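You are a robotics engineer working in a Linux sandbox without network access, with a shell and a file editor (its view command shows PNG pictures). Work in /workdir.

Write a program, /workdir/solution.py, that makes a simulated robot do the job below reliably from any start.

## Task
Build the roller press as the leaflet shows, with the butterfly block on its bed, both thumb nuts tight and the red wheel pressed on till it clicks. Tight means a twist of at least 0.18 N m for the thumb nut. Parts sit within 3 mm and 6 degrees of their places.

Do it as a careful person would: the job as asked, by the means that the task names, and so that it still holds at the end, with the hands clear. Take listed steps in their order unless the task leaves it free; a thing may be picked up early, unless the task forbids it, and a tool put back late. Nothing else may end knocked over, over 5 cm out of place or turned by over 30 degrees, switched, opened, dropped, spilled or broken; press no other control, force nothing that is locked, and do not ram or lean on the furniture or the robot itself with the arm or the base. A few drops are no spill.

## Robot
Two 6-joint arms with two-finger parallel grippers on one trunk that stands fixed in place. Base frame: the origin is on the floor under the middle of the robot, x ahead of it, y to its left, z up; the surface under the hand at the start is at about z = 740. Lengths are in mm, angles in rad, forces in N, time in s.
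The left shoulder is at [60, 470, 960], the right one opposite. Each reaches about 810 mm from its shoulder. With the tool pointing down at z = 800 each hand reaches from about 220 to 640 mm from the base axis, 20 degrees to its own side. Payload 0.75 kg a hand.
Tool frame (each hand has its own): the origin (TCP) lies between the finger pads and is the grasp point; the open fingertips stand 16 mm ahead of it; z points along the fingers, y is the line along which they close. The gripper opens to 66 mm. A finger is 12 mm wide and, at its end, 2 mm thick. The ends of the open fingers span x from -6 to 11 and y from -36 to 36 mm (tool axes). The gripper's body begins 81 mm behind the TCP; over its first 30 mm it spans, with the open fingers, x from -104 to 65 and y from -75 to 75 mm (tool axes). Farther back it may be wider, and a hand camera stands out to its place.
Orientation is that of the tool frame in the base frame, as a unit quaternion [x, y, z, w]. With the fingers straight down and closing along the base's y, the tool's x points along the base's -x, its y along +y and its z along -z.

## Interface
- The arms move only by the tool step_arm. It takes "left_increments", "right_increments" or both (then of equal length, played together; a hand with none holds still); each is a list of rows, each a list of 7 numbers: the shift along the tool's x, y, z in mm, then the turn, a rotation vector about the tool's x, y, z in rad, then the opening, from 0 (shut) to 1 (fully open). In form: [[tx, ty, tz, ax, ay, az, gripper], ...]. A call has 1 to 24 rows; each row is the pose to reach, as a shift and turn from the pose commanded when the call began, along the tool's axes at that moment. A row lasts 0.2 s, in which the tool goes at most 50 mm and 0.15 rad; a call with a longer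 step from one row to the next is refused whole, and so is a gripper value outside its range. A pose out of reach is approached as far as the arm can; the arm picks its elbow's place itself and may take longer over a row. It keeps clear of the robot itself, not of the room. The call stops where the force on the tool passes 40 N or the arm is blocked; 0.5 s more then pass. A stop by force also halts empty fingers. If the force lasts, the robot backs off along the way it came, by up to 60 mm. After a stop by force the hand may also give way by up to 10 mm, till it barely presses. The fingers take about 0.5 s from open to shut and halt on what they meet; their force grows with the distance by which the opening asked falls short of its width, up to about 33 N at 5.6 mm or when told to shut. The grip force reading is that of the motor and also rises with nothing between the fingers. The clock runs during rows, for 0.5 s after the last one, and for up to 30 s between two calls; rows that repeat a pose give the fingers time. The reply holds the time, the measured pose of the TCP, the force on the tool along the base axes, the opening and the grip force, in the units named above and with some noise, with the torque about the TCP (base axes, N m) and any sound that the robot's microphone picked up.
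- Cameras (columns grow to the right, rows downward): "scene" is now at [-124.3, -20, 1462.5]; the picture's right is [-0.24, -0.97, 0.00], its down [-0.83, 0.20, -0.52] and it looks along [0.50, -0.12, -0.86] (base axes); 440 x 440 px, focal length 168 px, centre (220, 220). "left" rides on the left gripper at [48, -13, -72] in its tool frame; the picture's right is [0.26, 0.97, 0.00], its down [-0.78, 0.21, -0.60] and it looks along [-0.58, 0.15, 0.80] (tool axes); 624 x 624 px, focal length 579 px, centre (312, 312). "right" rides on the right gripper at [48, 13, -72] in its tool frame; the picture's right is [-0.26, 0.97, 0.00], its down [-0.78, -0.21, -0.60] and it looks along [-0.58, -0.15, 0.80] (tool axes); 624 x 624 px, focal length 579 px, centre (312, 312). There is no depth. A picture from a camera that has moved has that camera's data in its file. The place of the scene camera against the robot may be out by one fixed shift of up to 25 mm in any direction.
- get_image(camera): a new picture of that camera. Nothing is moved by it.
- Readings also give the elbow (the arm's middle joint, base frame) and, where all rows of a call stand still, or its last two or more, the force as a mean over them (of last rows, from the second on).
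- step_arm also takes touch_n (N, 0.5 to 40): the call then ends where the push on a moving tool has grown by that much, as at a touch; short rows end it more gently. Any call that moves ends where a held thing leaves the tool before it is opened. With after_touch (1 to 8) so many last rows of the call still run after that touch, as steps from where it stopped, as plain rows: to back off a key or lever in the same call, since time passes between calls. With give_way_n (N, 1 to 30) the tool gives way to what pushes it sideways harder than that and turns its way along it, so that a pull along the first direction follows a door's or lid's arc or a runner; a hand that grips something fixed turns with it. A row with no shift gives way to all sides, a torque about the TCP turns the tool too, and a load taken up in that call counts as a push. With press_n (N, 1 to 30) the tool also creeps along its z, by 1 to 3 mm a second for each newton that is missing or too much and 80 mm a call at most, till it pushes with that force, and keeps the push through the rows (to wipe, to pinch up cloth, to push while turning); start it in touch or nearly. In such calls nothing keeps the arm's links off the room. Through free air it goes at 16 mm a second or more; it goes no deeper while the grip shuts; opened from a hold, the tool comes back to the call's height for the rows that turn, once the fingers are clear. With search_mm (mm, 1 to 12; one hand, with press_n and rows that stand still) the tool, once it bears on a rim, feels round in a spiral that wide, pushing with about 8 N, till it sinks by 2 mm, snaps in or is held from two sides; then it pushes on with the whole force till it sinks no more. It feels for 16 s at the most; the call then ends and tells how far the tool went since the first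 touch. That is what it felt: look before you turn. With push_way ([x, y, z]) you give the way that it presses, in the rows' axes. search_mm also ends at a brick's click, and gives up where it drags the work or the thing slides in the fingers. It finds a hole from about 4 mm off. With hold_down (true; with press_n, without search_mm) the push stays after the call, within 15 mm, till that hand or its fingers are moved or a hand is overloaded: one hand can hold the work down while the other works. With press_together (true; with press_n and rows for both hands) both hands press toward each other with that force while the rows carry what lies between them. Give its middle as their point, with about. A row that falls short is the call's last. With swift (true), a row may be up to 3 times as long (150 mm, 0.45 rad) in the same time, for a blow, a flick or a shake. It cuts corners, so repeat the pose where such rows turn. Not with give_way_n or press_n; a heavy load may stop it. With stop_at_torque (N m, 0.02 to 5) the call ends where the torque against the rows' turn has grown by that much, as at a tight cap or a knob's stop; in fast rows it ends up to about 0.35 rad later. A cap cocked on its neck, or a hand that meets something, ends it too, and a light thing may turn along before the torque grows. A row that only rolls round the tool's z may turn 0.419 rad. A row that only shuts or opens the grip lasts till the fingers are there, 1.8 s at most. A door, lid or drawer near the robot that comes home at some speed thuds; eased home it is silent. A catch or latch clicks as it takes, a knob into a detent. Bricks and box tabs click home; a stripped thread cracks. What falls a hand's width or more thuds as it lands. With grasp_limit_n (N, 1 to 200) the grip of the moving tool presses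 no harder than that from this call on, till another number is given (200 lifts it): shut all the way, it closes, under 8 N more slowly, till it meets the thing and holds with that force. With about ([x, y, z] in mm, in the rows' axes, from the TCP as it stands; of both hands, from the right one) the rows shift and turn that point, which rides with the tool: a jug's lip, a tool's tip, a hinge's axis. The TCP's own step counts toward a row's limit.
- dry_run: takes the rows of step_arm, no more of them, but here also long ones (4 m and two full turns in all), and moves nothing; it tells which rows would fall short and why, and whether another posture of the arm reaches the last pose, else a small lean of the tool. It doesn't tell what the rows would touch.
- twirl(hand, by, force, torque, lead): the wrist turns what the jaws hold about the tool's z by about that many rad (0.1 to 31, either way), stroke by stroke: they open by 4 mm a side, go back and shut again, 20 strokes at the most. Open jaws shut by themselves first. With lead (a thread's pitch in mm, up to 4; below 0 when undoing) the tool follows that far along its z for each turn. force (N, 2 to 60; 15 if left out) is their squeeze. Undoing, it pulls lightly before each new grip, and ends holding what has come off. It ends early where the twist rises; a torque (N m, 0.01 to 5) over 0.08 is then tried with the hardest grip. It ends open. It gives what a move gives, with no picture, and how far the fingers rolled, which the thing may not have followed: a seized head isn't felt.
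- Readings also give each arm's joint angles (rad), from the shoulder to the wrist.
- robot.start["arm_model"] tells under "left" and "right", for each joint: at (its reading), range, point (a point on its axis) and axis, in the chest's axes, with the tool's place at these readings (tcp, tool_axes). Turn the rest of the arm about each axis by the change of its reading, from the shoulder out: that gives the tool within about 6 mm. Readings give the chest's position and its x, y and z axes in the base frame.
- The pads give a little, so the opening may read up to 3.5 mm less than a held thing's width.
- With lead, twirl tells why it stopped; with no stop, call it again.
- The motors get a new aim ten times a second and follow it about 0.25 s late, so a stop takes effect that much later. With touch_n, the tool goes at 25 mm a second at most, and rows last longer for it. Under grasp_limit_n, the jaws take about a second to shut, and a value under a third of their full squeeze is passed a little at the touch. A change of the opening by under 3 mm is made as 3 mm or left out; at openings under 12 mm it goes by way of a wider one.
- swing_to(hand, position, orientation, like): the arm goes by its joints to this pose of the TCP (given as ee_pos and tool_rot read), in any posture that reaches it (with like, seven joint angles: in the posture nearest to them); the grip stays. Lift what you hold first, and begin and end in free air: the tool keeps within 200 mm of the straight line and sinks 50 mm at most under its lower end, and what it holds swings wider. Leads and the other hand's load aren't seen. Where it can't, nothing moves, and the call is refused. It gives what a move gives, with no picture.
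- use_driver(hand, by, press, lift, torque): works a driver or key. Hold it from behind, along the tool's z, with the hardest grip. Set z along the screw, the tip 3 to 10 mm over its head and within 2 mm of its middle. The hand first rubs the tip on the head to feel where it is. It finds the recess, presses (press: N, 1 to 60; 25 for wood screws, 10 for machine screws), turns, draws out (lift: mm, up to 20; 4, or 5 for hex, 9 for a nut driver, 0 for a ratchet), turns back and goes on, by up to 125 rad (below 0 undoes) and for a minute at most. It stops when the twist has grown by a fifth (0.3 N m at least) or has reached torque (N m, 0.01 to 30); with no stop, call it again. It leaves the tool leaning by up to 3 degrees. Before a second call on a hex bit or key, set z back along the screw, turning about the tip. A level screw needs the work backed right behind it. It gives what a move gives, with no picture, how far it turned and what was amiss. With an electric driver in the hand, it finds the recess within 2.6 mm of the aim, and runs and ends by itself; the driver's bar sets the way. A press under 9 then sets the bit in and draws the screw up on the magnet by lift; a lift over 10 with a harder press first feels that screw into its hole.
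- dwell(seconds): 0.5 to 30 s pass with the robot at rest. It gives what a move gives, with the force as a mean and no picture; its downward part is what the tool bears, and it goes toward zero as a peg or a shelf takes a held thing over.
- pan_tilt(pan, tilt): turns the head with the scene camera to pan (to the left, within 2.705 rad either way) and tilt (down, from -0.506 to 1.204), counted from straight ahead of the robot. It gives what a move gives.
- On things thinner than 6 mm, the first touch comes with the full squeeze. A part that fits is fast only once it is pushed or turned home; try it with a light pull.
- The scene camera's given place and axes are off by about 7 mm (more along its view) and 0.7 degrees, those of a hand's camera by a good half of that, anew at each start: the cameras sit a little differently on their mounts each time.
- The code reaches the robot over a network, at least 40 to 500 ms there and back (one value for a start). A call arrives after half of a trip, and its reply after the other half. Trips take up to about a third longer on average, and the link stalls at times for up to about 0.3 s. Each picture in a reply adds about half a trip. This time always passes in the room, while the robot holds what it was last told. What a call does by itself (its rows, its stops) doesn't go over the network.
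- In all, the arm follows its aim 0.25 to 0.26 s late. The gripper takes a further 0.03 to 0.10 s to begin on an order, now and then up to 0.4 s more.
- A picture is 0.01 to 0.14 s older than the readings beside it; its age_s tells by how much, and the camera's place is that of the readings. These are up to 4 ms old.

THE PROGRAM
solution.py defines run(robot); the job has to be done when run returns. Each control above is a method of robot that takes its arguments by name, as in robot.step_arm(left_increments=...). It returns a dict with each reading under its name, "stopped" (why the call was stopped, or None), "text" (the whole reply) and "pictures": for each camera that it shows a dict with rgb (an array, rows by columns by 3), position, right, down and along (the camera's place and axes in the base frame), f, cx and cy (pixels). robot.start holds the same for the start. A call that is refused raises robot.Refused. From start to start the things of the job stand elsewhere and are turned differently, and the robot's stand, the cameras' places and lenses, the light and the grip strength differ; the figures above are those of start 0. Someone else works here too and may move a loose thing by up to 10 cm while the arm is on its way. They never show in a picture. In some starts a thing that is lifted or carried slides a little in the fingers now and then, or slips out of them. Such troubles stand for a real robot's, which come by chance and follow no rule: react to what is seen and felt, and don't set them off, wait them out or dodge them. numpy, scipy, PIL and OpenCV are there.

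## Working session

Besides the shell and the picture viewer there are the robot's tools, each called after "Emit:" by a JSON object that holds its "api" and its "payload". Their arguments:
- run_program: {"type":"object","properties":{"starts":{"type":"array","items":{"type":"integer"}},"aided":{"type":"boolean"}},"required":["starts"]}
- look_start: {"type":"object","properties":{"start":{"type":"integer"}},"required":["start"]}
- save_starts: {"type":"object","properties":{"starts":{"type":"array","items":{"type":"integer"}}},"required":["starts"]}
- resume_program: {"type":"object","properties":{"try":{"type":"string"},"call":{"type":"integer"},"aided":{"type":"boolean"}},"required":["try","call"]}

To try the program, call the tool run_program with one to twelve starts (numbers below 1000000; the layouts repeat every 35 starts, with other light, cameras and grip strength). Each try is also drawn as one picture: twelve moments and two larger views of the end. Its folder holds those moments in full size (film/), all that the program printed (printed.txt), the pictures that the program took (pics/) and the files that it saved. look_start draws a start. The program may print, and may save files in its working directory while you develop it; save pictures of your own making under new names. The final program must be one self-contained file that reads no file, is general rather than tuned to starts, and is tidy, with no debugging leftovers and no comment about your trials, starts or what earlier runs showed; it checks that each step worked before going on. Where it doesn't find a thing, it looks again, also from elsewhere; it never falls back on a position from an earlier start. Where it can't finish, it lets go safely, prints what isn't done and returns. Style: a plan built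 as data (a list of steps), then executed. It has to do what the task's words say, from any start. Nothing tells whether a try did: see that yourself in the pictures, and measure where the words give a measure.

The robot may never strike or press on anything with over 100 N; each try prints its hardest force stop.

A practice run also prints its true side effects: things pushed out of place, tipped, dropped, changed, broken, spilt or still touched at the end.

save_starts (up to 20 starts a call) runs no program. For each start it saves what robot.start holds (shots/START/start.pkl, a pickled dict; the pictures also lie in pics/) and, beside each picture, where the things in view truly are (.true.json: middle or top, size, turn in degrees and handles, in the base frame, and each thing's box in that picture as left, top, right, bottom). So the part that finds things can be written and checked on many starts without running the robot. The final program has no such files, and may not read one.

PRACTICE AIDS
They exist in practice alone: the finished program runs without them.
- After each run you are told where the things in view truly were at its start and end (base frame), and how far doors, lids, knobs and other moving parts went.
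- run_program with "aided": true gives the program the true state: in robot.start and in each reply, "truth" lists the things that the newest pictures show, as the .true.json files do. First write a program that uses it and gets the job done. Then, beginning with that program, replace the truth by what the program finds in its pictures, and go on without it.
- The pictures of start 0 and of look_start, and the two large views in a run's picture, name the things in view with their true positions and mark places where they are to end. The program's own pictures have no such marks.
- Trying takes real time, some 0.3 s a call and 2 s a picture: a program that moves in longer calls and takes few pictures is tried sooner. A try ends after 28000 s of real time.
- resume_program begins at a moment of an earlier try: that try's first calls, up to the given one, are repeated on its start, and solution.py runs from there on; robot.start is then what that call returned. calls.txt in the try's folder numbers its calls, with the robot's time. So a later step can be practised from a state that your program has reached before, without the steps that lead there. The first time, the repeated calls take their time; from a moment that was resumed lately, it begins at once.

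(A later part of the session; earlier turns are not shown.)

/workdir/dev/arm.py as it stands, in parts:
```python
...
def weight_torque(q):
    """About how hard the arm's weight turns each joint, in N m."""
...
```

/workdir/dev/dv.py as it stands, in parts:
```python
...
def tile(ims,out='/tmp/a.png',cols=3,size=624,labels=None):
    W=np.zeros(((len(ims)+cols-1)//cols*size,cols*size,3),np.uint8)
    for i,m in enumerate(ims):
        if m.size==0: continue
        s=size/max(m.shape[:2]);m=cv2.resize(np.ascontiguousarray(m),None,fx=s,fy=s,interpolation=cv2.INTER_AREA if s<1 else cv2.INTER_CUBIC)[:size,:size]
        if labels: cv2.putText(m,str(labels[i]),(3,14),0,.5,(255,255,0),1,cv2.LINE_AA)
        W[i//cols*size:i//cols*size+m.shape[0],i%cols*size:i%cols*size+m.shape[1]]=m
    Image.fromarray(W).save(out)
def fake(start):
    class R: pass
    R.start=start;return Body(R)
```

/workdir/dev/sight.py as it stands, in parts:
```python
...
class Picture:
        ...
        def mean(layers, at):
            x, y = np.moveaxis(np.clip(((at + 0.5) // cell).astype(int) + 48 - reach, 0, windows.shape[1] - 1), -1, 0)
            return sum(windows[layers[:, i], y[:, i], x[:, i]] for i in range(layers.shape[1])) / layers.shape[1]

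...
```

```bash
cd /workdir/dev && cat shape.py parts.py sight.py
```

```text
from geo import *


class Solid:
    """A union of convex pieces."""

    def __init__(self, pieces):
        self.pieces, self.corners = pieces, np.vstack(pieces)
        self.hulls = [ConvexHull(piece) for piece in pieces]
        planes = [np.unique(hull.equations.round(6), axis=0) for hull in self.hulls]
        self.first = np.cumsum([0] + [len(p) for p in planes[:-1]])
        self.planes = np.vstack(planes)
        self.low, self.high = self.corners.min(0), self.corners.max(0)
        self.middle = (self.low + self.high) / 2
        self.radius = np.linalg.norm(self.corners - self.middle, axis=1).max()

    def distance(self, points):
        """How far points lie outside (a lower bound); below zero inside."""
        d = points @ self.planes[:, :3].T + self.planes[:, 3]
        return np.maximum.reduceat(d, self.first, axis=1).min(1)

    def hides(self, eye, points, grow=-0.03):
        """Which of the sight lines from the eye to the points pass through the solid."""
        start = self.planes[:, :3] @ eye + self.planes[:, 3] - grow
        rate = (points - eye) @ self.planes[:, :3].T
        t = -start / np.where(abs(rate) < 1e-9, 1e-9, rate)
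        enter = np.maximum.reduceat(np.where(rate < 0, t, -np.inf), self.first, axis=1)
        leave = np.minimum.reduceat(np.where(rate >= 0, t, np.inf), self.first, axis=1)
        return (np.maximum(enter, 0) < np.minimum(leave, 1)).any(1)

    def skin(self, count):
        """Points strewn evenly over the surface, with their normals and the numbers of their pieces."""
        rng = np.random.default_rng(0)
        faces = np.vstack([piece[hull.simplices] for piece, hull in zip(self.pieces, self.hulls)])
        normals = np.vstack([hull.equations[:, :3] for hull in self.hulls])
        owner = np.concatenate([[i] * len(hull.simplices) for i, hull in enumerate(self.hulls)])
        area = np.linalg.norm(np.cross(faces[:, 1] - faces[:, 0], faces[:, 2] - faces[:, 0]), axis=1)
        k = np.searchsorted(np.cumsum(area), (np.arange(count) + 0.5) / count * area.sum())
        k = rng.permutation(k)
        points = (faces[k] * rng.dirichlet((1, 1, 1), count)[:, :, None]).sum(1)
        outer = self.distance(points + 0.1 * normals[k]) > 0.05
        return points[outer], normals[k][outer], owner[k][outer]


class Shape(Solid):
    """A solid with what a camera can see of it: points along its edges, and spots of its paints."""

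    def __init__(self, pieces, paints, marks=(), step=2.0, spin=None):
        super().__init__(pieces)
        self.spin = spin
        edges = []
        for piece, hull in zip(pieces, self.hulls):
            for i, around in enumerate(hull.neighbors):
                for k, j in enumerate(around):
                    n1, n2 = hull.equations[[i, j], :3]
                    if j > i and n1 @ n2 < 0.9999:
                        edges.append((*piece[np.delete(hull.simplices[i], k)], n1, n2))
        rows = self._sample(edges, step)
        turn = np.radians(np.arange(5, 360, 10))[:, None, None]
        ring = rows[:, 0] + 0.05 * (np.cos(turn) * rows[:, 2] + np.sin(turn) * np.cross(rows[:, 1], rows[:, 2]))
        filled = np.mean([self.distance(points) < 1e-4 for points in ring], axis=0)
        smooth = (rows[:, 2] * rows[:, 3]).sum(1) > 0.9
        rows = rows[np.where(smooth, filled < 0.52, (abs(filled - 0.5) > 0.07) & (filled < 0.93))]
        rows = rows[np.unique((rows[:, 0] / (0.3 * step)).round(), axis=0, return_index=True)[1]]
        solid = len(rows)
        for line, normal, _ in marks:
            flat = [(a, b, normal, -np.array(normal)) for a, b in zip(line, np.roll(line, 1, axis=0))]
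            rows = np.vstack([rows, self._sample(flat, step)])
        self.drawn = np.arange(len(rows)) >= solid
        self.points, self.along, self.n1, self.n2 = rows.transpose(1, 0, 2)
        self.smooth = (self.n1 * self.n2).sum(1) > 0.9
        self.spots, self.facing, owner = self.skin(600)
        self.paint = np.array(paints, dtype=object)[np.minimum(owner, len(paints) - 1)]
        for line, normal, paint in marks:
            across = np.flatnonzero(np.array(normal) == 0)
            outline = line[:, across].astype(np.float32)
            inside = [cv2.pointPolygonTest(outline, tuple(spot[across]), False) > 0 for spot in self.spots]
            self.paint[inside & (self.facing @ normal > 0.9)] = paint
        self._views = {}

    @staticmethod
    def _sample(edges, step):
        rows = []
        for a, b, n1, n2 in edges:
            length = np.linalg.norm(b - a)
            count = int(length / step + 0.7)
            rows += [(a + (b - a) * (k + 0.5) / count, (b - a) / length, n1, n2) for k in range(count)]
        return np.array(rows)

    def edges_from(self, eye):
        """The edge points that show from the eye, and for each whether it lies on the outline."""
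        f1, f2 = ((eye - self.points) * self.n1).sum(1), ((eye - self.points) * self.n2).sum(1)
        k = np.flatnonzero(np.where(self.smooth, f1 * f2 < 0, (f1 > 0) | ((f2 > 0) & ~self.drawn)))
        k = k[~self.hides(eye, self.points[k])]
        return k, f1[k] * f2[k] < 0

    def spots_from(self, eye):
        slant = (unit(eye - self.spots) * self.facing).sum(1)
        k = np.flatnonzero((slant > np.linspace(0.1, 0.9, len(slant))) & (self.paint != ""))
        return k[~self.hides(eye, self.spots[k])]

    def glance(self, eye):
        """A few edge points and spots that show from about there; kept for the next time."""
        key = tuple(np.round(unit(eye - self.middle) * 7))
        if key not in self._views:
            edges, outline = self.edges_from(eye)
            order = np.argsort(np.random.default_rng(0).random(len(edges)) * np.where(outline, 0.4, 1))
            self._views[key] = np.resize(edges[order], 80), np.resize(self.spots_from(eye), 30)
        return self._views[key]
from shape import *

UP = (0, 0, 1)
RODS = ((68, 16), (-68, -16))


def flat(outline, axis, at):
    return np.insert(np.array(outline, float), axis, at, axis=1)


def base_shape():
    outline = rounded(85, 70, 8)
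    end = prism(np.vstack([outline[outline[:, 0] > 0], [(54.5, 70), (54.5, -70)]]), 2, 0, 20)
    plate = (mirrored([end] + mirrored([box(20.5, 54.5, 28.5, 70, 0, 20)], 1), 0)
             + mirrored([box(-20.5, 20.5, 56.5, 70, 0, 20), box(-20.5, 20.5, 28.5, 43.5, 0, 20)], 1)
             + [box(-39.5, 39.5, -28.5, 28.5, 0, 20), box(-54.5, 54.5, -70, 70, 0, 8)])
    rods = [np.vstack([prism(circle(4, x, y, 16), 2, 20, 125.5), flat(circle(3, x, y, 16), 2, 128.5)]) for x, y in RODS]
    label = flat([(-76, -62.7), (-32, -62.7), (-32, -46.3), (-76, -46.3)], 2, 20)
    return Shape(plate + rods, ["green"] * len(plate) + [""], [(label, UP, "warm")], step=3)


def cheek_shape():
    prong = prism([(8.1, 25), (28, 25), (28, 100), (10.1, 100), (8.1, 98)], 0, -7, 7)
    return Shape(mirrored([prong], 1) + [box(-7, 7, -28, 28, 0, 25)], ["green"])


def rest_shape():
    head = prism([(-20, 33), (20, 33), (34, 48), (34, 55), (-34, 55), (-34, 48)], 1, -6, 6)
    ear = prism([(29, 55), (34, 55), (34, 61), (30.6, 61), (29, 59.4)], 1, -6, 6)
    return Shape([box(-20, 20, -6, 6, 0, 33), head] + mirrored([ear], 0), ["white"])


def slider_shape(height, notch, paint, notch_below):
    """A bearing or a pressure block: a notched body between two flanges."""
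    (y0, z0), (y1, z1), y2 = notch
    halves = ([(0, 0), (7.7, 0), (7.7, z0), (0, z0)], [(y0, z0), (7.7, z0), (7.7, z1), (y1, z1)],
              [(y1, z1), (7.7, z1), (7.7, height), (y2, height)])
    pieces = [prism(half, 0, -10.5, 10.5) for half in halves] + mirrored([box(7.5, 10.5, 7.7, 13, 0, height)], 0)
    pieces = [piece * (1, 1, -1) + (0, 0, height) if notch_below else piece for piece in mirrored(pieces, 1)]
    return Shape(pieces, [paint], step=1.5)


def roller_shape(reach, paint):
    return Shape([prism(circle(15, n=32), 0, -33, 33), prism(circle(4, n=16), 0, -60, reach)], [paint, "steel"], spin=0)


def bed_shape():
    frame = [box(-26, 26, -80.6, -76.6, 8, 12), box(-26, 26, -39, -35, 8, 12)] + mirrored([box(22, 26, -76.6, -39, 8, 12)], 0)
    return Shape([box(-28, 28, -85, 85, 0, 8)] + frame, ["dark"], step=2.5)


def block_shape():
    wing = np.array([(1.6, 8.3), (5, 11.4), (10, 13.7), (14, 13.9), (16.5, 12.7), (17.8, 10.6), (16.9, 6.2), (13.3, 1.9),
                     (8.3, -1.1), (11.6, -6.8), (12, -9.6), (10.7, -11.7), (7.6, -12.2), (4, -10.4), (2, -8.6)])
    butterfly = flat(np.vstack([wing, wing[::-1] * (-1, 1)]), 2, 13.5)
    return Shape([box(-21, 21, -18, 18, 0, 12)], ["warm"], [(butterfly, UP, "teal")])


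def bridge_shape():
    holes = [(flat(circle(4.7, x, y, 12), 2, 10), UP, "") for x, y in RODS]
    return Shape([prism(rounded(82, 25, 6), 2, 0, 10)], ["green"], holes, step=2.5)


def nut_shape():
    return Shape([np.vstack([prism(circle(12.4), 2, 0, 13.5), flat(circle(11.2), 2, 15)])], ["gold"], step=1.5, spin=2)


def wheel_shape():
    return Shape([prism(circle(24.8, n=32), 0, -9, 9)], ["red"], [(flat(circle(4.4, n=12), 0, -9), (-1, 0, 0), "")], spin=0)


def finger_pieces():
    """One finger; y counts from half the opening."""
    tip = flat([(-0.7, 0), (9.2, 0), (9.2, 2), (-0.7, 2)], 2, 15.1)
    waist = flat([(-17, 4.4), (18, 4.4), (18, 21.5), (-17, 21.5)], 2, -29)
    return [np.vstack([tip, waist]), np.vstack([waist, box(-29, 31, 6.5, 29, -62, -52)]), box(-21, 21, 8, 30, -81, -62)]


def palm_pieces(side):
    housing = prism([(-28, -152), (-28, -125), (-62, -122), (-95, -101), (-115, -122), (-75, -155)], 1, -23, 23)
    return [box(-24, 26, -75, 75, -107, -81), box(-28, 24, -20, 20, -200, -107), housing,
            box(26, 68, 0, 28 * side, -95, -66)]


class Kind:
    """A sort of thing: its looks, how it may lie, and how high its lowest point may be over the table."""

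    def __init__(self, name, shape, lies=(np.eye(3),), period=360, rocks=False):
        self.name, self.shape, self.lies, self.period, self.rocks = name, shape, lies, period, rocks


ON_SIDES = (np.eye(3), rot("y", 90), rot("y", -90), rot("x", 90), rot("x", -90), rot("x", 180))
BOARD = Kind("board", Shape([box(-150, 150, -125, 125, 0, 6)], ["grey"], step=5), period=180)
BASE = Kind("base", base_shape())
CHEEK = Kind("cheek", cheek_shape(), (np.eye(3), rot("y", 90)), 180)
BEARING = Kind("bearing", slider_shape(20, ((2.1, 10), (4.6, 13), 6.4), "gold", False), ON_SIDES, 180, True)
DRIVE = Kind("drive roller", roller_shape(96, "steel"))
REST = Kind("bed rest", rest_shape(), (np.eye(3), rot("x", 90)), 180)
BED = Kind("bed", bed_shape(), rocks=True)
BLOCK = Kind("butterfly block", block_shape(), rocks=True)
ROLLER = Kind("top roller", roller_shape(60, "blue"), period=180)
PRESSER = Kind("pressure block", slider_shape(26, ((2.1, 18), (4.3, 21), 5.5), "black", True), ON_SIDES, 180, True)
BRIDGE = Kind("bridge", bridge_shape(), period=180)
NUT = Kind("thumb nut", nut_shape(), period=0, rocks=True)
WHEEL = Kind("wheel", wheel_shape(), (np.eye(3), rot("y", 90), rot("y", -90)))
from parts import *
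from belief import *


def ramp(x, none, full):
    return np.clip((x - none) / (full - none), 0, 1)


PAINTS = {
    "green": lambda r, b, v: ramp(r, -0.08, -0.25) * ramp(b, 0.25, 0.1),
    "teal": lambda r, b, v: ramp(r, -0.15, -0.4) * ramp(b, -0.3, -0.15) * ramp(b, 0.45, 0.3),
    "gold": lambda r, b, v: np.maximum(ramp(b, -0.35, -0.6) * ramp(r, 0.8, 0.55), 0.7 * ramp(v, 1.3, 1.5)),
    "blue": lambda r, b, v: ramp(b, 0.1, 0.25) * ramp(r, -0.05, -0.2),
    "red": lambda r, b, v: ramp(r, 0.35, 0.6),
    "warm": lambda r, b, v: ramp(r - b, 0, 0.15) * ramp(r, -0.2, -0.1),
    "white": lambda r, b, v: ramp(v, 0.55, 1.1) * ramp(abs(r - b - 0.1), 0.35, 0.15) * ramp(r, -0.2, -0.1),
    "steel": lambda r, b, v: ramp(np.hypot(r, b), 0.5, 0.25),
    "grey": lambda r, b, v: ramp(r - b, 0.24, 0.12) * ramp(v, 0.3, 0.55) * ramp(r, -0.3, -0.15),
    "dark": lambda r, b, v: ramp(v, 0.95, 0.65) * ramp(np.hypot(r, b), 0.45, 0.25),
    "black": lambda r, b, v: ramp(v, 0.7, 0.45) * ramp(np.hypot(r, b), 0.5, 0.3),
}


class Picture:
    """One picture, and the fitting of shapes to its edges. Poses here are in the camera's frame."""

    def __init__(self, data, eye, covers):
        self.rgb, self.eye, self.q, self.covers = data["rgb"], eye, eye.q, covers
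        self.f, self.centre = data["f"], np.array([data["cx"], data["cy"]]) - 0.5
        self.size = np.array(self.rgb.shape[1::-1])
        self.tones = cv2.GaussianBlur(16 * np.sqrt(self.rgb.astype(np.float32) + 8), (0, 0), 0.7)
        self._maps = {}

    def pose(self):
        return self.eye.camera(self.q)

    def pixels(self, points):
        return points[..., :2] / np.maximum(points[..., 2:], 1) * self.f + self.centre

    def paint(self, name):
        """How well each pixel matches a paint."""
        if name not in self._maps:
            red, green, blue = cv2.GaussianBlur(self.rgb.astype(np.float32) + 6, (0, 0), 1).transpose(2, 0, 1)
            self._maps[name] = PAINTS[name](np.log(red / green), np.log(blue / green), green / np.percentile(green, 70))
        return self._maps[name]

    def slopes(self):
        """How clearly an edge runs across each of eight directions at each pixel."""
        if "slopes" not in self._maps:
            gx, gy = cv2.Sobel(self.tones, -1, 1, 0) / 8, cv2.Sobel(self.tones, -1, 0, 1) / 8
            xx, xy, yy = (cv2.GaussianBlur((a * b).sum(2), (0, 0), 0.8) for a, b in ((gx, gx), (gx, gy), (gy, gy)))
            total = np.sqrt(xx + yy)
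            sharp = np.maximum(total - 0.7 * cv2.GaussianBlur(total, (0, 0), 3) - 0.4, 0)
            clear = sharp / (sharp + 2)
            self._maps["slopes"] = [clear * ((xx * c * c + 2 * xy * c * s + yy * s * s) / (xx + yy + 1e-3)) ** 4
                                    for c, s in circle(1, n=16)[:8].astype(np.float32)]
        return self._maps["slopes"]

    def shows(self, points, blockers):
        """Which points lie within the picture with nothing in front of them."""
        u = self.pixels(points)
        clear = (points[:, 2] > 15) & (u > 3).all(1) & (u < self.size - 4).all(1)
        for solid, T, grow in self.covers + blockers:
            middle = apply(T, solid.middle)
            along = np.clip(points @ middle / (points * points).sum(1), 0, 1)
            k = np.flatnonzero(clear & (np.linalg.norm(along[:, None] * points - middle, axis=1) < solid.radius + grow))
            if len(k):
                back = inv(T)
                clear[k] = ~solid.hides(back[:3, 3], apply(back, points[k]), grow)
        return clear

    def edge_lines(self, shape, T, blockers, most=400):
        """For the edge points in view: pixel, normal, weight, and how the pose moves them along the normal."""
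        k, outline = shape.edges_from(inv(T)[:3, 3])
        total = len(k)
        keep = np.flatnonzero(self.shows(apply(T, shape.points[k]), blockers))
        share = len(keep) / max(total, 1)
        keep = keep[np.unique(np.linspace(0, len(keep) - 1, min(most, len(keep))).astype(int))]
        k, P = k[keep], apply(T, shape.points[k[keep]])
        u = self.pixels(P)
        t = unit(self.pixels(P + 0.05 * shape.along[k] @ T[:3, :3].T) - u + 1e-12)
        n = np.c_[-t[:, 1], t[:, 0]]
        g = self.f / P[:, 2:] * np.c_[n, -(n * P[:, :2]).sum(1) / P[:, 2]] @ T[:3, :3]
        J = np.c_[g, np.cross(shape.points[k], g)]
        if shape.spin is not None:
            J[:, 3 + shape.spin] = 0
        return u, n, np.where(outline[keep], 1, 0.5), J, share

    def peaks(self, u, n, reach):
        """The sharpest edges that cross each normal within reach: their offsets and how clear they are."""
        s = np.arange(-reach - 3, reach + 3.1, 0.5)
        lines = u[:, None] + s[:, None] * n[:, None]
        across = []
        for side in (-2, -1, 0, 1, 2):
            at = (lines + side * (n[:, None, ::-1] * (1, -1))).astype(np.float32)
            across.append(cv2.remap(self.tones, at[..., 0], at[..., 1], cv2.INTER_LINEAR, borderMode=cv2.BORDER_REPLICATE))
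        change = np.array(across)[:, :, 4:] - np.array(across)[:, :, :-4]
        slope = np.linalg.norm(change.mean(0), axis=2) / 2
        steady = 2 * slope / (np.linalg.norm(change, axis=3).mean(0) + 0.3)
        before, here, after = slope[:, 3:-5], slope[:, 4:-4], slope[:, 5:-3]
        sharp = np.maximum(here - 0.7 * np.minimum(slope[:, :-8], slope[:, 8:]), 0) * steady[:, 4:-4] ** 2
        clear = np.where((here >= before) & (here > after), sharp ** 2 / (sharp ** 2 + 6), 0)
        offset = s[6:-6] + 0.25 * (before - after) / np.minimum(before - 2 * here + after, -1e-6)
        best = np.argsort(-clear, axis=1)[:, :int(2 + reach / 3)]
        clear = np.take_along_axis(clear, best, 1)
        return np.where(clear > 0, np.take_along_axis(offset, best, 1), 0), clear

    def fit(self, shape, start, cov, blockers=()):
        """The pose near start, within the doubt cov, at which the shape's edges lie best on the picture's."""
        stiff, root = inv(cov), np.linalg.cholesky(cov)
        rng = np.random.default_rng(0)
        T = start
        for wide in (1, 0.25, 0, 0):
            u, n, weight, J, share = self.edge_lines(shape, T, list(blockers), 150 if wide else 400)
            if len(u) < 15:
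                return None
            home = untwist(inv(T) @ start)
            blur = wide * np.percentile(np.linalg.norm(J @ root, axis=1), 80)
            if wide and blur < 0.6:
                continue
            offset, clear = self.peaks(u, n, min(int(2.5 * blur + 2.5), 60))
            worth = weight[:, None] * clear * min(1, 60 / weight.sum())
            tries = np.zeros((1, 6))
            if wide:
                tries = np.vstack([tries, wide * rng.normal(size=(500, 6)) * rng.uniform(0.3, 1.4, (500, 1)) @ root.T])
            for sigma, keep in zip(np.geomspace(max(blur / 2.5, 0.9), 0.7, 6), (40, 40, 20, 20, 10, 10)):
                miss = offset - (tries @ J.T)[..., None]
                near = worth * np.exp(-0.5 * np.minimum((miss / sigma) ** 2, 50))
                score = near.max(2).sum(1) - 0.25 * ((tries - home) @ stiff * (tries - home)).sum(1)
                top = np.argsort(-score)[:keep]
                nearest = near[top].argmax(2)[..., None]
                w = np.take_along_axis(near[top], nearest, 2)[..., 0] / (0.7 * sigma) ** 2
                miss = np.take_along_axis(miss[top], nearest, 2)[..., 0]
                information = J.T * w[:, None] @ J
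                pull = (w * miss) @ J
                step = np.linalg.solve(information + stiff, (pull + (home - tries[top]) @ stiff)[..., None])[..., 0]
                tries = tries[top] + step
            T = T @ twist(tries[0])
        moved = untwist(inv(start) @ T)
        hit = (clear * np.exp(-0.5 * (offset - J @ tries[0][:, None]) ** 2 / 0.9 ** 2)).max(1)
        return Fit(T, information[0], pull[0] + information[0] @ (moved - step[0]), hit @ weight / weight.sum(),
                   self.paint_match(shape, T, list(blockers)), share, moved @ stiff @ moved)

    def paint_match(self, shape, T, blockers):
        k = shape.spots_from(inv(T)[:3, 3])
        k = k[self.shows(apply(T, shape.spots[k]), blockers)]
        x, y = self.pixels(apply(T, shape.spots[k])).round().astype(int).T
        shares = [(self.paint(name)[y, x][shape.paint[k] == name]) for name in set(shape.paint[k])]
        weights = [np.sqrt(len(share)) for share in shares]
        return np.average([share.mean() for share in shares], weights=weights) if shares else 0.5

    def scan(self, shape, poses, count=4):
        """Slides the shape over the picture near each pose; gives the best few with their scores."""
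        radius = shape.radius * self.f / apply(poses[0], shape.middle)[2]
        cell = max(1, round(2 ** (round(2 * np.log2(radius / 18)) / 2)))
        reach, names = int(0.8 * radius / cell) + 2, sorted(set(shape.paint) - {""})
        maps = self._coarse(cell, names)
        edges, spots = (np.array(k) for k in zip(*(shape.glance(eye) for eye in inv(poses)[:, :3, 3])))
        turned = lambda points: points @ poses[:, :3, :3].transpose(0, 2, 1) + poses[:, None, :3, 3]
        u = self.pixels(turned(shape.points[edges]))
        t = self.pixels(turned(shape.points[edges] + 0.1 * shape.along[edges])) - u
        layer = np.round(np.arctan2(t[..., 0], -t[..., 1]) / (np.pi / 8)).astype(int) % 8
        windows = np.lib.stride_tricks.sliding_window_view(maps, (2 * reach + 1,) * 2, axis=(1, 2))

        def mean(layers, at):
            x, y = np.moveaxis(np.clip(((at + 0.5) // cell).astype(int) + 48 - reach, 0, windows.shape[1] - 1), -1, 0)
            return sum(windows[layers[:, i], y[:, i], x[:, i]] for i in range(layers.shape[1])) / layers.shape[1]

        paint = mean(8 + np.searchsorted(names, shape.paint[spots]), self.pixels(turned(shape.spots[spots])))
        scores = (mean(layer, u) * paint ** 2).reshape(len(poses), -1)
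        found = []
        for i in np.argsort(-scores.max(1))[:40]:
            y, x = np.divmod(scores[i].argmax(), 2 * reach + 1)
            depth = apply(poses[i], shape.middle)[2]
            T = shifted(poses[i], np.array([x - reach, y - reach, 0]) * cell * depth / self.f)
            if len(found) < count and all(shape_gap(shape, T, other) > 0.22 for _, other in found):
                found.append((scores[i].max(), T))
        return found

    def covered(self):
        """Where the robot fills the picture."""
        if "covered" not in self._maps:
            mask = np.zeros(self.rgb.shape[:2], np.uint8)
            for solid, T, _ in self.covers:
                for piece in solid.pieces:
                    points = apply(T, piece)
                    if (points[:, 2] > 5).all():
                        cv2.fillConvexPoly(mask, cv2.convexHull(self.pixels(points).astype(np.int32)), 1)
            self._maps["covered"] = cv2.dilate(mask, np.ones((9, 9))) > 0
        return self._maps["covered"]

    def _coarse(self, cell, names):
        layers = []
        for name in [*range(8), *names]:
            if (name, cell) not in self._maps:
                painted = isinstance(name, str)
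                fine = self.paint(name) if painted else cv2.dilate(self.slopes()[name], np.ones((cell | 1, cell | 1)))
                unseen = 0.6 if painted else 0.15
                fine = np.where(self.covered(), np.float32(unseen), fine)
                small = cv2.resize(fine, None, fx=1 / cell, fy=1 / cell, interpolation=cv2.INTER_AREA)
                self._maps[name, cell] = np.pad(cv2.GaussianBlur(small, (0, 0), 0.8), 48, constant_values=unseen)
            layers.append(self._maps[name, cell])
        return np.array(layers)

    def blobs(self, name, radius, wanted):
        """The middles of patches of a paint, of about this radius in pixels."""
        paint = cv2.resize(self.paint(name) * ~self.covered(), None, fx=0.25, fy=0.25, interpolation=cv2.INTER_AREA)
        busy = cv2.resize(np.max(self.slopes(), axis=0), paint.shape[::-1], interpolation=cv2.INTER_AREA)
        full = cv2.GaussianBlur(paint, (0, 0), radius / 10)
        heat = full * cv2.GaussianBlur(busy * cv2.dilate(paint, np.ones((3, 3))), (0, 0), radius / 7) * (full > 0.2)
        while heat.max() > 0.004:
            y, x = np.unravel_index(heat.argmax(), heat.shape)
            cv2.circle(heat, (int(x), int(y)), int(radius / 4) + 1, 0, -1)
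            ray = np.r_[(np.array([x, y]) * 4 + 1.5 - self.centre) / self.f, 1]
            if wanted(ray):
                yield ray


def shape_gap(shape, A, B):
    """How unlike two poses of a shape are, in radii."""
    step = untwist(inv(A) @ B)
    turn = np.linalg.norm(step[3:])
    if shape.spin is not None:
        turn = np.linalg.norm(A[:3, shape.spin] - B[:3, shape.spin])
    return turn + np.linalg.norm(apply(A, shape.middle) - apply(B, shape.middle)) / shape.radius


class Fit:
    """A pose fitted to a picture: how sure it is, and how well edges and paint bear it out."""

    def __init__(self, T, information, pull, edges, paint, share, surprise):
        self.T, self.information, self.pull = T, information, pull
        self.edges, self.paint, self.share, self.surprise = edges, paint, share, surprise
        self.quality = edges * min(1, paint / 0.8)
```

```bash
cd /workdir/dev && cat world.py dv.py truth.py build.py x_survey.py
```

```text
from sight import *
from arm import *

TABLE = 740.0
FINGER = Solid(finger_pieces())
FINGERTIP = Shape([finger_pieces()[0]], ["black"], step=1)
PALMS = {"left": Solid(palm_pieces(-1)), "right": Solid(palm_pieces(1))}
FOREARM = Solid([prism(circle(38, n=8), 2, -20, 320)])
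UPPER_ARM = Solid([np.vstack([box(-30, 30, -45, 45, 0, 10), box(-30, 90, -45, 45, 290, 335)])])


def hand_solids(arm, opening):
    """The hand's solids with their poses in the tool's frame."""
    side = pose((0, opening / 2, 0))
    return [(FINGER, side), (FINGER, np.diag([1.0, -1, 1, 1]) @ side), (PALMS[arm.name], np.eye(4))]


def arm_solids(arm, q=None, opening=None):
    frames = arm.frames(arm.q if q is None else q)
    tool = frames[-1] @ arm.slack.value
    hand = [(solid, tool @ T) for solid, T in hand_solids(arm, arm.width if opening is None else opening)]
    return hand + [(FOREARM, frames[2]), (UPPER_ARM, frames[1])]


class Thing:
    """A thing whose pose is known relative to what carries it: the table, a hand or the base."""

    def __init__(self, kind, belief, T, sigma):
        self.kind, self.shape, self.belief = kind, kind.shape, belief
        self.carrier, self.place = None, belief.add(T, sigma)

    def pose(self):
        return self.place.value if self.carrier is None else self.carrier.pose() @ self.place.value

    def middle(self):
        return apply(self.pose(), self.shape.middle)

    def doubt(self):
        J = np.zeros((6, len(self.belief.cov))) if self.carrier is None else self.carrier.doubt()
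        J[:, self.place.at] += adjoint(self.pose())
        return J

    def relative(self, frame):
        """How this thing moves against another thing or a hand with each unknown, in its own axes."""
        return adjoint(inv(self.pose())) @ (self.doubt() - (0 if frame is None else frame.doubt()))

    def hand_to(self, carrier):
        T = self.pose()
        self.belief.rebase(self.place, self.relative(carrier))
        self.carrier, self.place.value = carrier, T if carrier is None else inv(carrier.pose()) @ T

    def unsettle(self, mm, degrees):
        self.belief.loosen(self.place, spread(mm, degrees))

    def pin(self, frame, local, sigma):
        """Takes in that the thing has this pose in the frame, give or take sigma along its own axes."""
        error = untwist(inv(self.pose()) @ (local if frame is None else frame.pose() @ local))
        self.belief.impose(self.relative(frame), error, sigma)

    def lay_flat(self, height):
        T = self.pose()
        level = pose((*T[:2, 3], height), rot("z", np.degrees(np.arctan2(T[1, 0], T[0, 0]))))
        self.pin(None, level, spread((1e3, 1e3, 0.3), (0.05, 0.05, 1e3)))


class World:
    """The things on the table, as the pictures show them."""

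    def __init__(self, belief, arms):
        self.belief, self.arms, self.things = belief, arms, []

    def of(self, kind):
        return [thing for thing in self.things if thing.kind is kind]

    def picture(self, data, eye):
        back = inv(eye.camera())
        covers = []
        for arm in self.arms:
            solids = arm_solids(arm)
            unsure = np.linalg.norm(np.sqrt(np.diag(self._relative_cov(arm, eye))[:3]))
            covers += [(solid, back @ T, 0.5 + min(unsure, 10)) for solid, T in (solids[:2] if arm is eye else solids)]
        return Picture(data, eye, covers)

    def _relative_cov(self, arm, eye):
        J = adjoint(inv(arm.tool())) @ (arm.doubt() - eye.camera_doubt(eye.q))
        return J @ self.belief.cov @ J.T

    def blockers(self, picture, but):
        back = inv(picture.pose())
        return [(thing.shape, back @ thing.pose(), 0.15) for thing in self.things if thing not in but]

    def match(self, picture, thing, floor=spread(0.08, 0.08), take=True):
        """Fits a thing to a picture and, if the picture bears it out, learns from the fit."""
        T = thing.pose()
        J = adjoint(inv(T)) @ (thing.doubt() - picture.eye.camera_doubt(picture.q))
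        cov = J @ self.belief.cov @ J.T + np.diag((2 * floor) ** 2)
        fit = picture.fit(thing.shape, inv(picture.pose()) @ T, cov, self.blockers(picture, [thing]))
        if take and fit and fit.quality > 0.4 and fit.surprise < 40:
            self.belief.measure(J, fit.pull, fit.information, floor)
        return fit

    def match_fingers(self, picture):
        """Learns from the hand's own fingertips how its camera sits."""
        arm = picture.eye
        tips = [FINGERTIP.pieces[0] + (0, arm.width / 2, 0)]
        shape = Shape(mirrored(tips, 1), ["black"], step=1)
        bare = Picture(dict(rgb=picture.rgb, f=picture.f, cx=picture.centre[0] + 0.5, cy=picture.centre[1] + 0.5), arm, [])
        for floor in (spread(1.0, 0.5), spread(0.15, 0.2)):
            J = adjoint(inv(arm.tool(picture.q))) @ (arm.doubt(picture.q) - arm.camera_doubt(picture.q))
            fit = bare.fit(shape, inv(arm.lens.value), J @ self.belief.cov @ J.T + np.diag(floor ** 2))
            if fit is None or fit.quality < 0.3:
                return fit
            self.belief.measure(J, fit.pull, fit.information, floor)
        return fit
import os;os.environ["OPENBLAS_NUM_THREADS"]="1"
import sys,pickle,glob,time,json
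sys.path.insert(0,'/workdir/dev')
from world import *
from body import *
from PIL import Image
cv2.setNumThreads(1)
np.set_printoptions(precision=2,suppress=True,linewidth=190)
def draw(pic,items,scale=2,crop=None,gamma=1):
    im=cv2.resize((255*(pic.rgb/255.)**gamma).astype(np.uint8),None,fx=scale,fy=scale,interpolation=cv2.INTER_CUBIC)
    for sh,T in items:
        u=pic.edge_lines(sh,T,[(s,t,.15) for s,t in items if t is not T],2000)[0]
        for p in (u+.5)*scale-.5: cv2.circle(im,tuple((p*16).astype(int)),7*scale,(255,0,255),-1,cv2.LINE_AA,4)
    if crop is not None:
        sh,T=items[0];u=pic.pixels(apply(T,sh.corners));a=np.maximum(u.min(0)-crop,0)*scale;b=(u.max(0)+crop)*scale
        im=im[int(a[1]):int(b[1]),int(a[0]):int(b[0])]
    return im if pic.eye.name=='scene' else im[::-1,::-1]
def tile(ims,out='/tmp/a.png',cols=3,size=624,labels=None):
    W=np.zeros(((len(ims)+cols-1)//cols*size,cols*size,3),np.uint8)
    for i,m in enumerate(ims):
        if m.size==0: continue
        s=size/max(m.shape[:2]);m=cv2.resize(np.ascontiguousarray(m),None,fx=s,fy=s,interpolation=cv2.INTER_AREA if s<1 else cv2.INTER_CUBIC)[:size,:size]
        if labels: cv2.putText(m,str(labels[i]),(3,14),0,.5,(255,255,0),1,cv2.LINE_AA)
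        W[i//cols*size:i//cols*size+m.shape[0],i%cols*size:i%cols*size+m.shape[1]]=m
    Image.fromarray(W).save(out)
def fake(start):
    class R: pass
    R.start=start;return Body(R)
import json,glob,numpy as np
def truth(i):
    out=[]
    for f in sorted(glob.glob(f'/workdir/shots/{i}/pics/*.true.json')):
        for t in json.load(open(f))['things']:
            if not any(o['name']==t['name'] and np.linalg.norm(np.subtract(o['centre'],t['centre']))<3 for o in out): out.append(t)
    return out
def origin(i):
    T=truth(i);P=[]
    off={'top roller':(-55,320),'drive roller':(5,302),'press bridge':(45,-282)}
    for t in T:
        if t['name'] in off: P.append(np.subtract(t['centre'][:2],off[t['name']]))
        if t['name']=='press base': P.append(np.subtract(t['centre'][:2],(0,0)))
    p=np.median(P,0);return np.array([round((p[0]-2)/50)*50+2,round(p[1]/50)*50])
import sys,re
def build(mods,out='/workdir/solution.py',extra='',head=''):
    imports=[];body=[]
    for m in mods:
        t=open(f'/workdir/dev/{m}.py').read();keep=[]
        for l in t.split('\n'):
            if re.match(r'from \w+ import \*',l): continue
            if re.match(r'(import|from) [\w.]+',l):
                if l not in imports: imports.append(l)
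            else: keep.append(l)
        body.append('\n'.join(keep).strip('\n'))
    src=head+'\n'.join(imports)+'\n\n\n'+'\n\n\n'.join(body)+'\n'+extra
    open(out,'w').write(src);compile(src,out,'exec')
if __name__=='__main__': build(sys.argv[1:])
from body import *
import pickle
def view(arm,target,az,el,dist):
    a=rot('z',az)@rot('y',el)@[1,0,0];r=rot('z',az)@[0,1,0]
    C=pose(np.array(target)-dist*a,np.c_[r,np.cross(a,r),a])
    return arm.joints(C@inv(arm.lens.value))
def run(robot):
    B=Body(robot);log=[];ctl=[]
    L,R=B.arms
    def snap(cam,tag):
        r=robot.get_image(camera=cam);log.append((tag,cam,{k:v for k,v in B.reply.items() if k not in('pictures','truth','text')},r['pictures'][cam],r.get('truth')));return r
    def go(Q,its=0):
        Q={a:q for a,q in Q.items() if not np.isnan(q).any()}
        for i in range(1+its):
            b={a:a.q for a in Q}
            ok=B.travel({a:[q] for a,q in Q.items()})
            if not ok: print('STOP',B.reply['stopped'])
            for a,q in Q.items(): ctl.append((a.name,i,b[a],q,a.q,a.aim,a.way,a.trim.copy(),untwist(inv(a.tool(q))@a.tool())))
    T=robot.start['truth'];off={'top roller':(-55,320),'drive roller':(5,302),'press bridge':(45,-282),'press base':(20,0)}
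    bc,gc=np.median([np.subtract(t['centre'][:2],off[t['name']]) for t in T if t['name'] in off],0)
    base=[t['centre'] for t in T if t['name']=='press base'][0]
    go({L:L.joints(pose((290,400,1020),DOWN)),R:R.joints(pose((290,-450,1020),DOWN))})
    snap('scene','park')
    park={a:a.q for a in B.arms}
    for a,s in ((L,1),(R,-1)):
        for az,el,d in ((-s*10,55,340),(-s*50,55,330),(-s*85,50,340)):
            q=view(a,(base[0],base[1],760),az,el,d)
            if np.isnan(q).any(): print('no',a.name,az);continue
            go({a:q});snap(a.name,'base')
        go({a:park[a]})
    VL=[(-90,200,-10,62),(-90,350,0,62),(70,340,0,55),(80,200,-25,55),(-30,280,-60,55),(0,150,-35,55)]
    VR=[(-70,-180,15,62),(60,-200,25,55),(-70,-330,0,62),(-50,-470,0,62),(90,-340,15,55),(190,-420,10,50)]
    for vl,vr in zip(VL,VR):
        Q={a:view(a,(bc+v[0],gc+v[1],750),v[2],v[3],330) for a,v in ((L,vl),(R,vr))}
        go(Q,its=0)
        snap('left','survey');snap('right','survey')
    rng=np.random.default_rng(int(bc))
    for rad in (400,540):
        T0={a:pose(a.shoulder[:3,3]*[1,1,0]+rot('z',-s*40)@[rad,0,0]+[0,0,960],rot('z',-s*40)@DOWN) for a,s in((L,1.),(R,-.2))}
        go({a:a.joints(T0[a]) for a in T0},3)
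        for k in range(3):
            go({a:a.joints(shifted(T0[a],(*rng.normal(0,1.2,2),-3*(k+1)*(rad>500)))) for a in T0},2)
    pickle.dump((log,ctl,{k:v for k,v in robot.start.items()}),open('log.pkl','wb'))
```

View /workdir/start0/pics/000_scene.png

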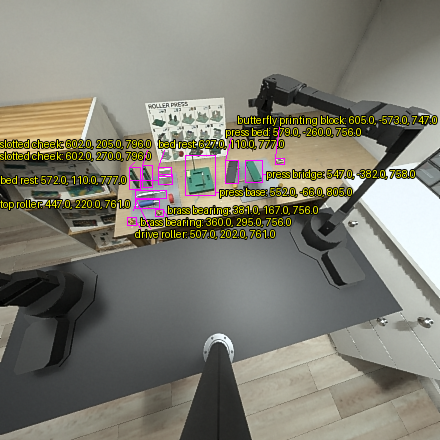

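```bash
cd /workdir/dev && cat > /tmp/t1.py <<'E'
from dv import *
log,ctl,start=pickle.load(open('/workdir/runs/010_start20/log.pkl','rb'))
print([(l[0],l[1]) for l in log])
print(log[3][4][:3])
print(weight_torque(fake(pickle.load(open('/workdir/shots/3/start.pkl','rb'))).left.q))
ims=[log[0][3]['rgb']]
for side in('left','right'):
    P=[l[3]['rgb'] for l in log if l[1]==side]
    ims+=[p[::-1,::-1] for p in P[-6:-3]]
    ims.append(np.mean(P[:3]+[start['pictures'][side]['rgb']],0).astype(np.uint8)[::-1,::-1])
tile(ims,cols=3,size=500)
E
PYTHONPATH=. python3 /tmp/t1.py
```

```text
Traceback (most recent call last):
  File "/tmp/t1.py", line 1, in <module>
    from dv import *
  File "/workdir/dev/dv.py", line 4, in <module>
    from world import *
  File "/workdir/dev/world.py", line 1, in <module>
    from sight import *
  File "/workdir/dev/sight.py", line 1, in <module>
    from parts import *
  File "/workdir/dev/parts.py", line 1, in <module>
    from shape import *
  File "/workdir/dev/shape.py", line 1, in <module>
    from geo import *
  File "/workdir/dev/geo.py", line 1, in <module>
    import cv2
ModuleNotFoundError: No module named 'cv2'
```

View /tmp/a.png

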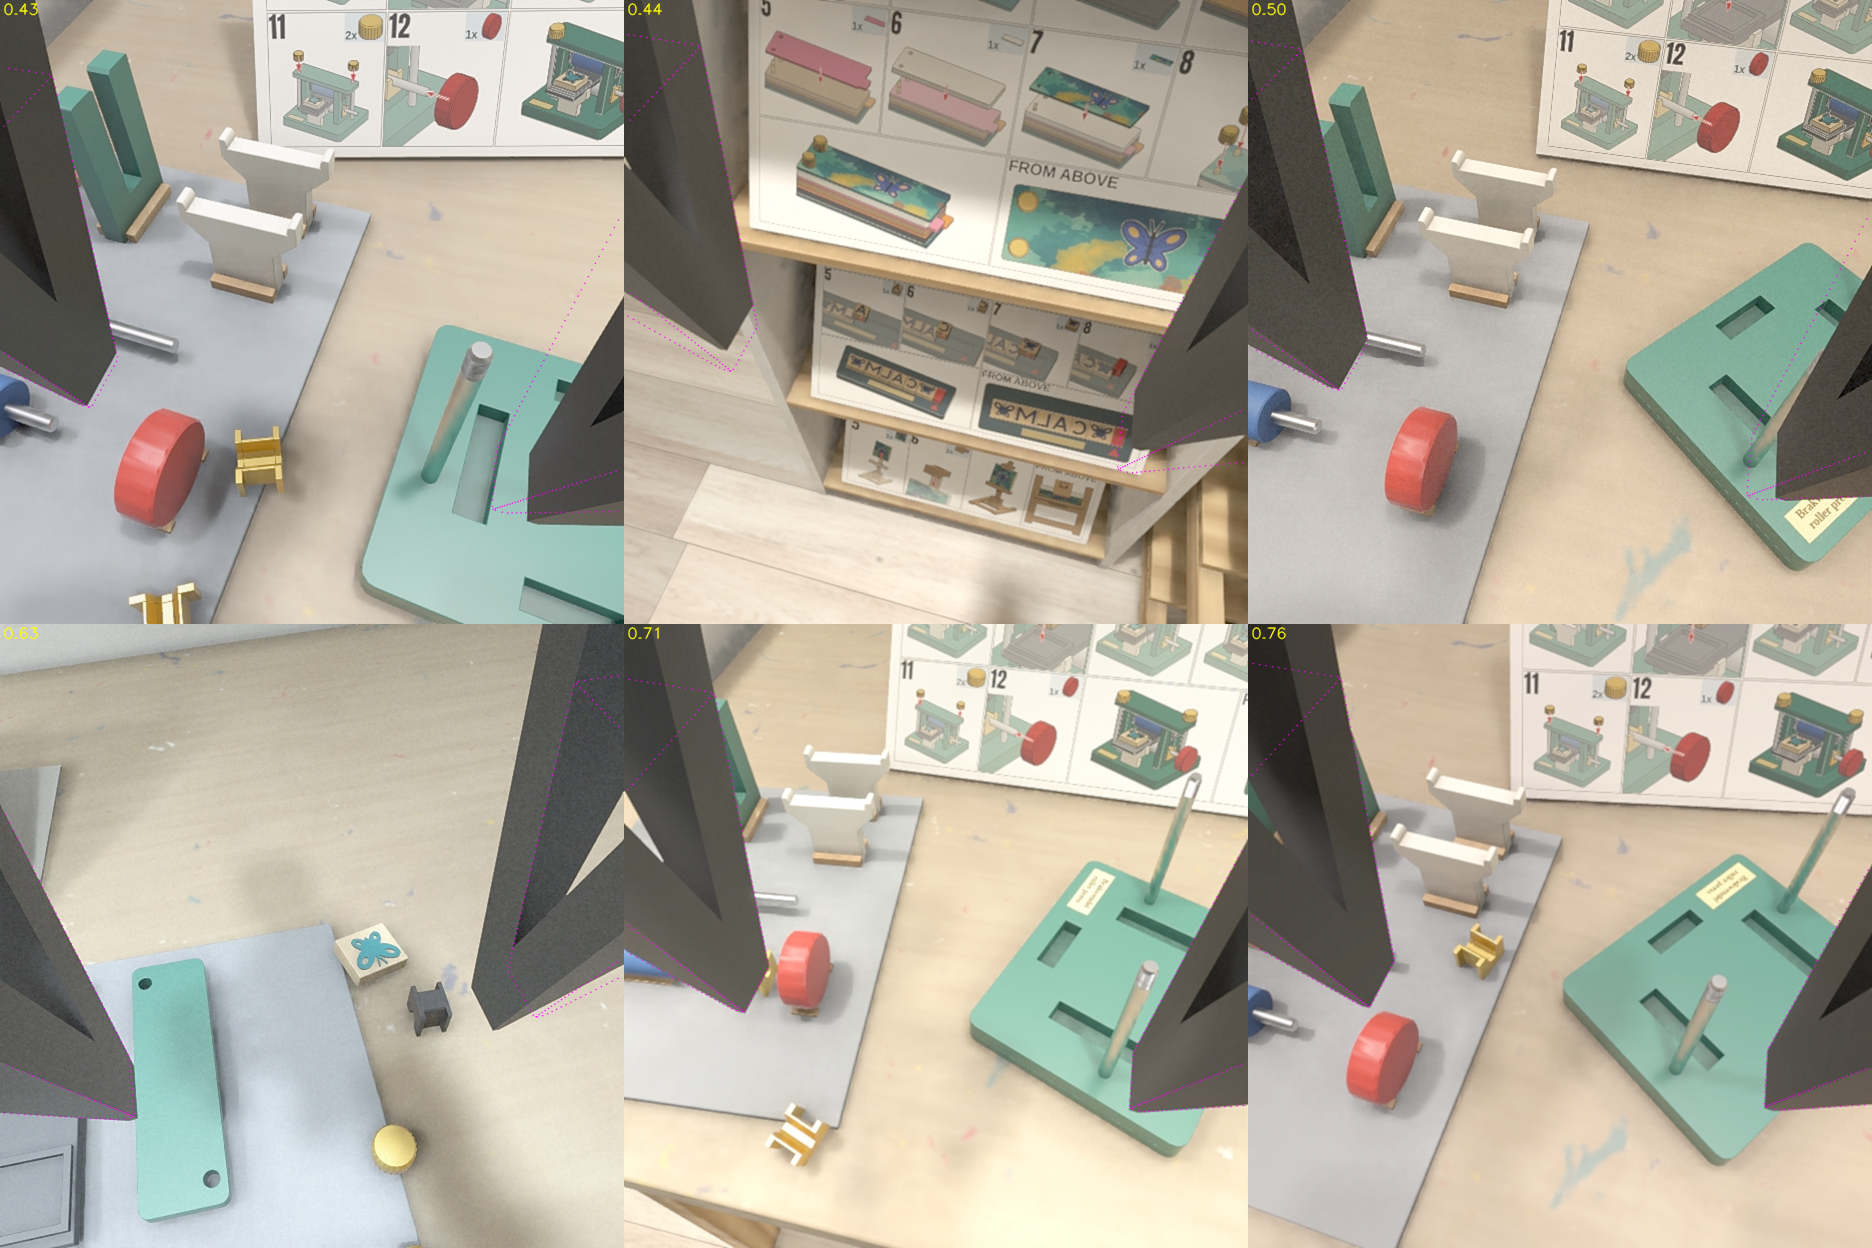

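```bash
cd /workdir/dev && echo $PYTHONPATH; python3 - < /tmp/t1.py
```

```text
[('park', 'scene'), ('base', 'left'), ('base', 'right'), ('base', 'right'), ('base', 'right'), ('survey', 'left'), ('survey', 'right'), ('survey', 'left'), ('survey', 'right'), ('survey', 'left'), ('survey', 'right'), ('survey', 'left'), ('survey', 'right'), ('survey', 'left'), ('survey', 'right'), ('survey', 'left'), ('survey', 'right')]
[{'name': 'press base', 'centre': [393.0, -159.0, 805.0], 'size': [170.0, 140.0, 129.0], 'yaw': -158.0, 'tilt': 0, 'foot_top_z': [740.0, 869.0]}, {'name': 'slotted cheek', 'centre': [502.0, 220.0, 796.0], 'size': [14.0, 56.0, 100.0], 'yaw': -90.0, 'tilt': 0, 'foot_top_z': [746.0, 846.0]}, {'name': 'brass bearing', 'centre': [420.0, 266.0, 753.0], 'size': [21.0, 26.0, 20.0], 'yaw': 102.0, 'tilt': 20, 'foot_top_z': [740.0, 766.0]}]
[ 0.    8.09  3.8   0.   -0.01  0.  ]
```

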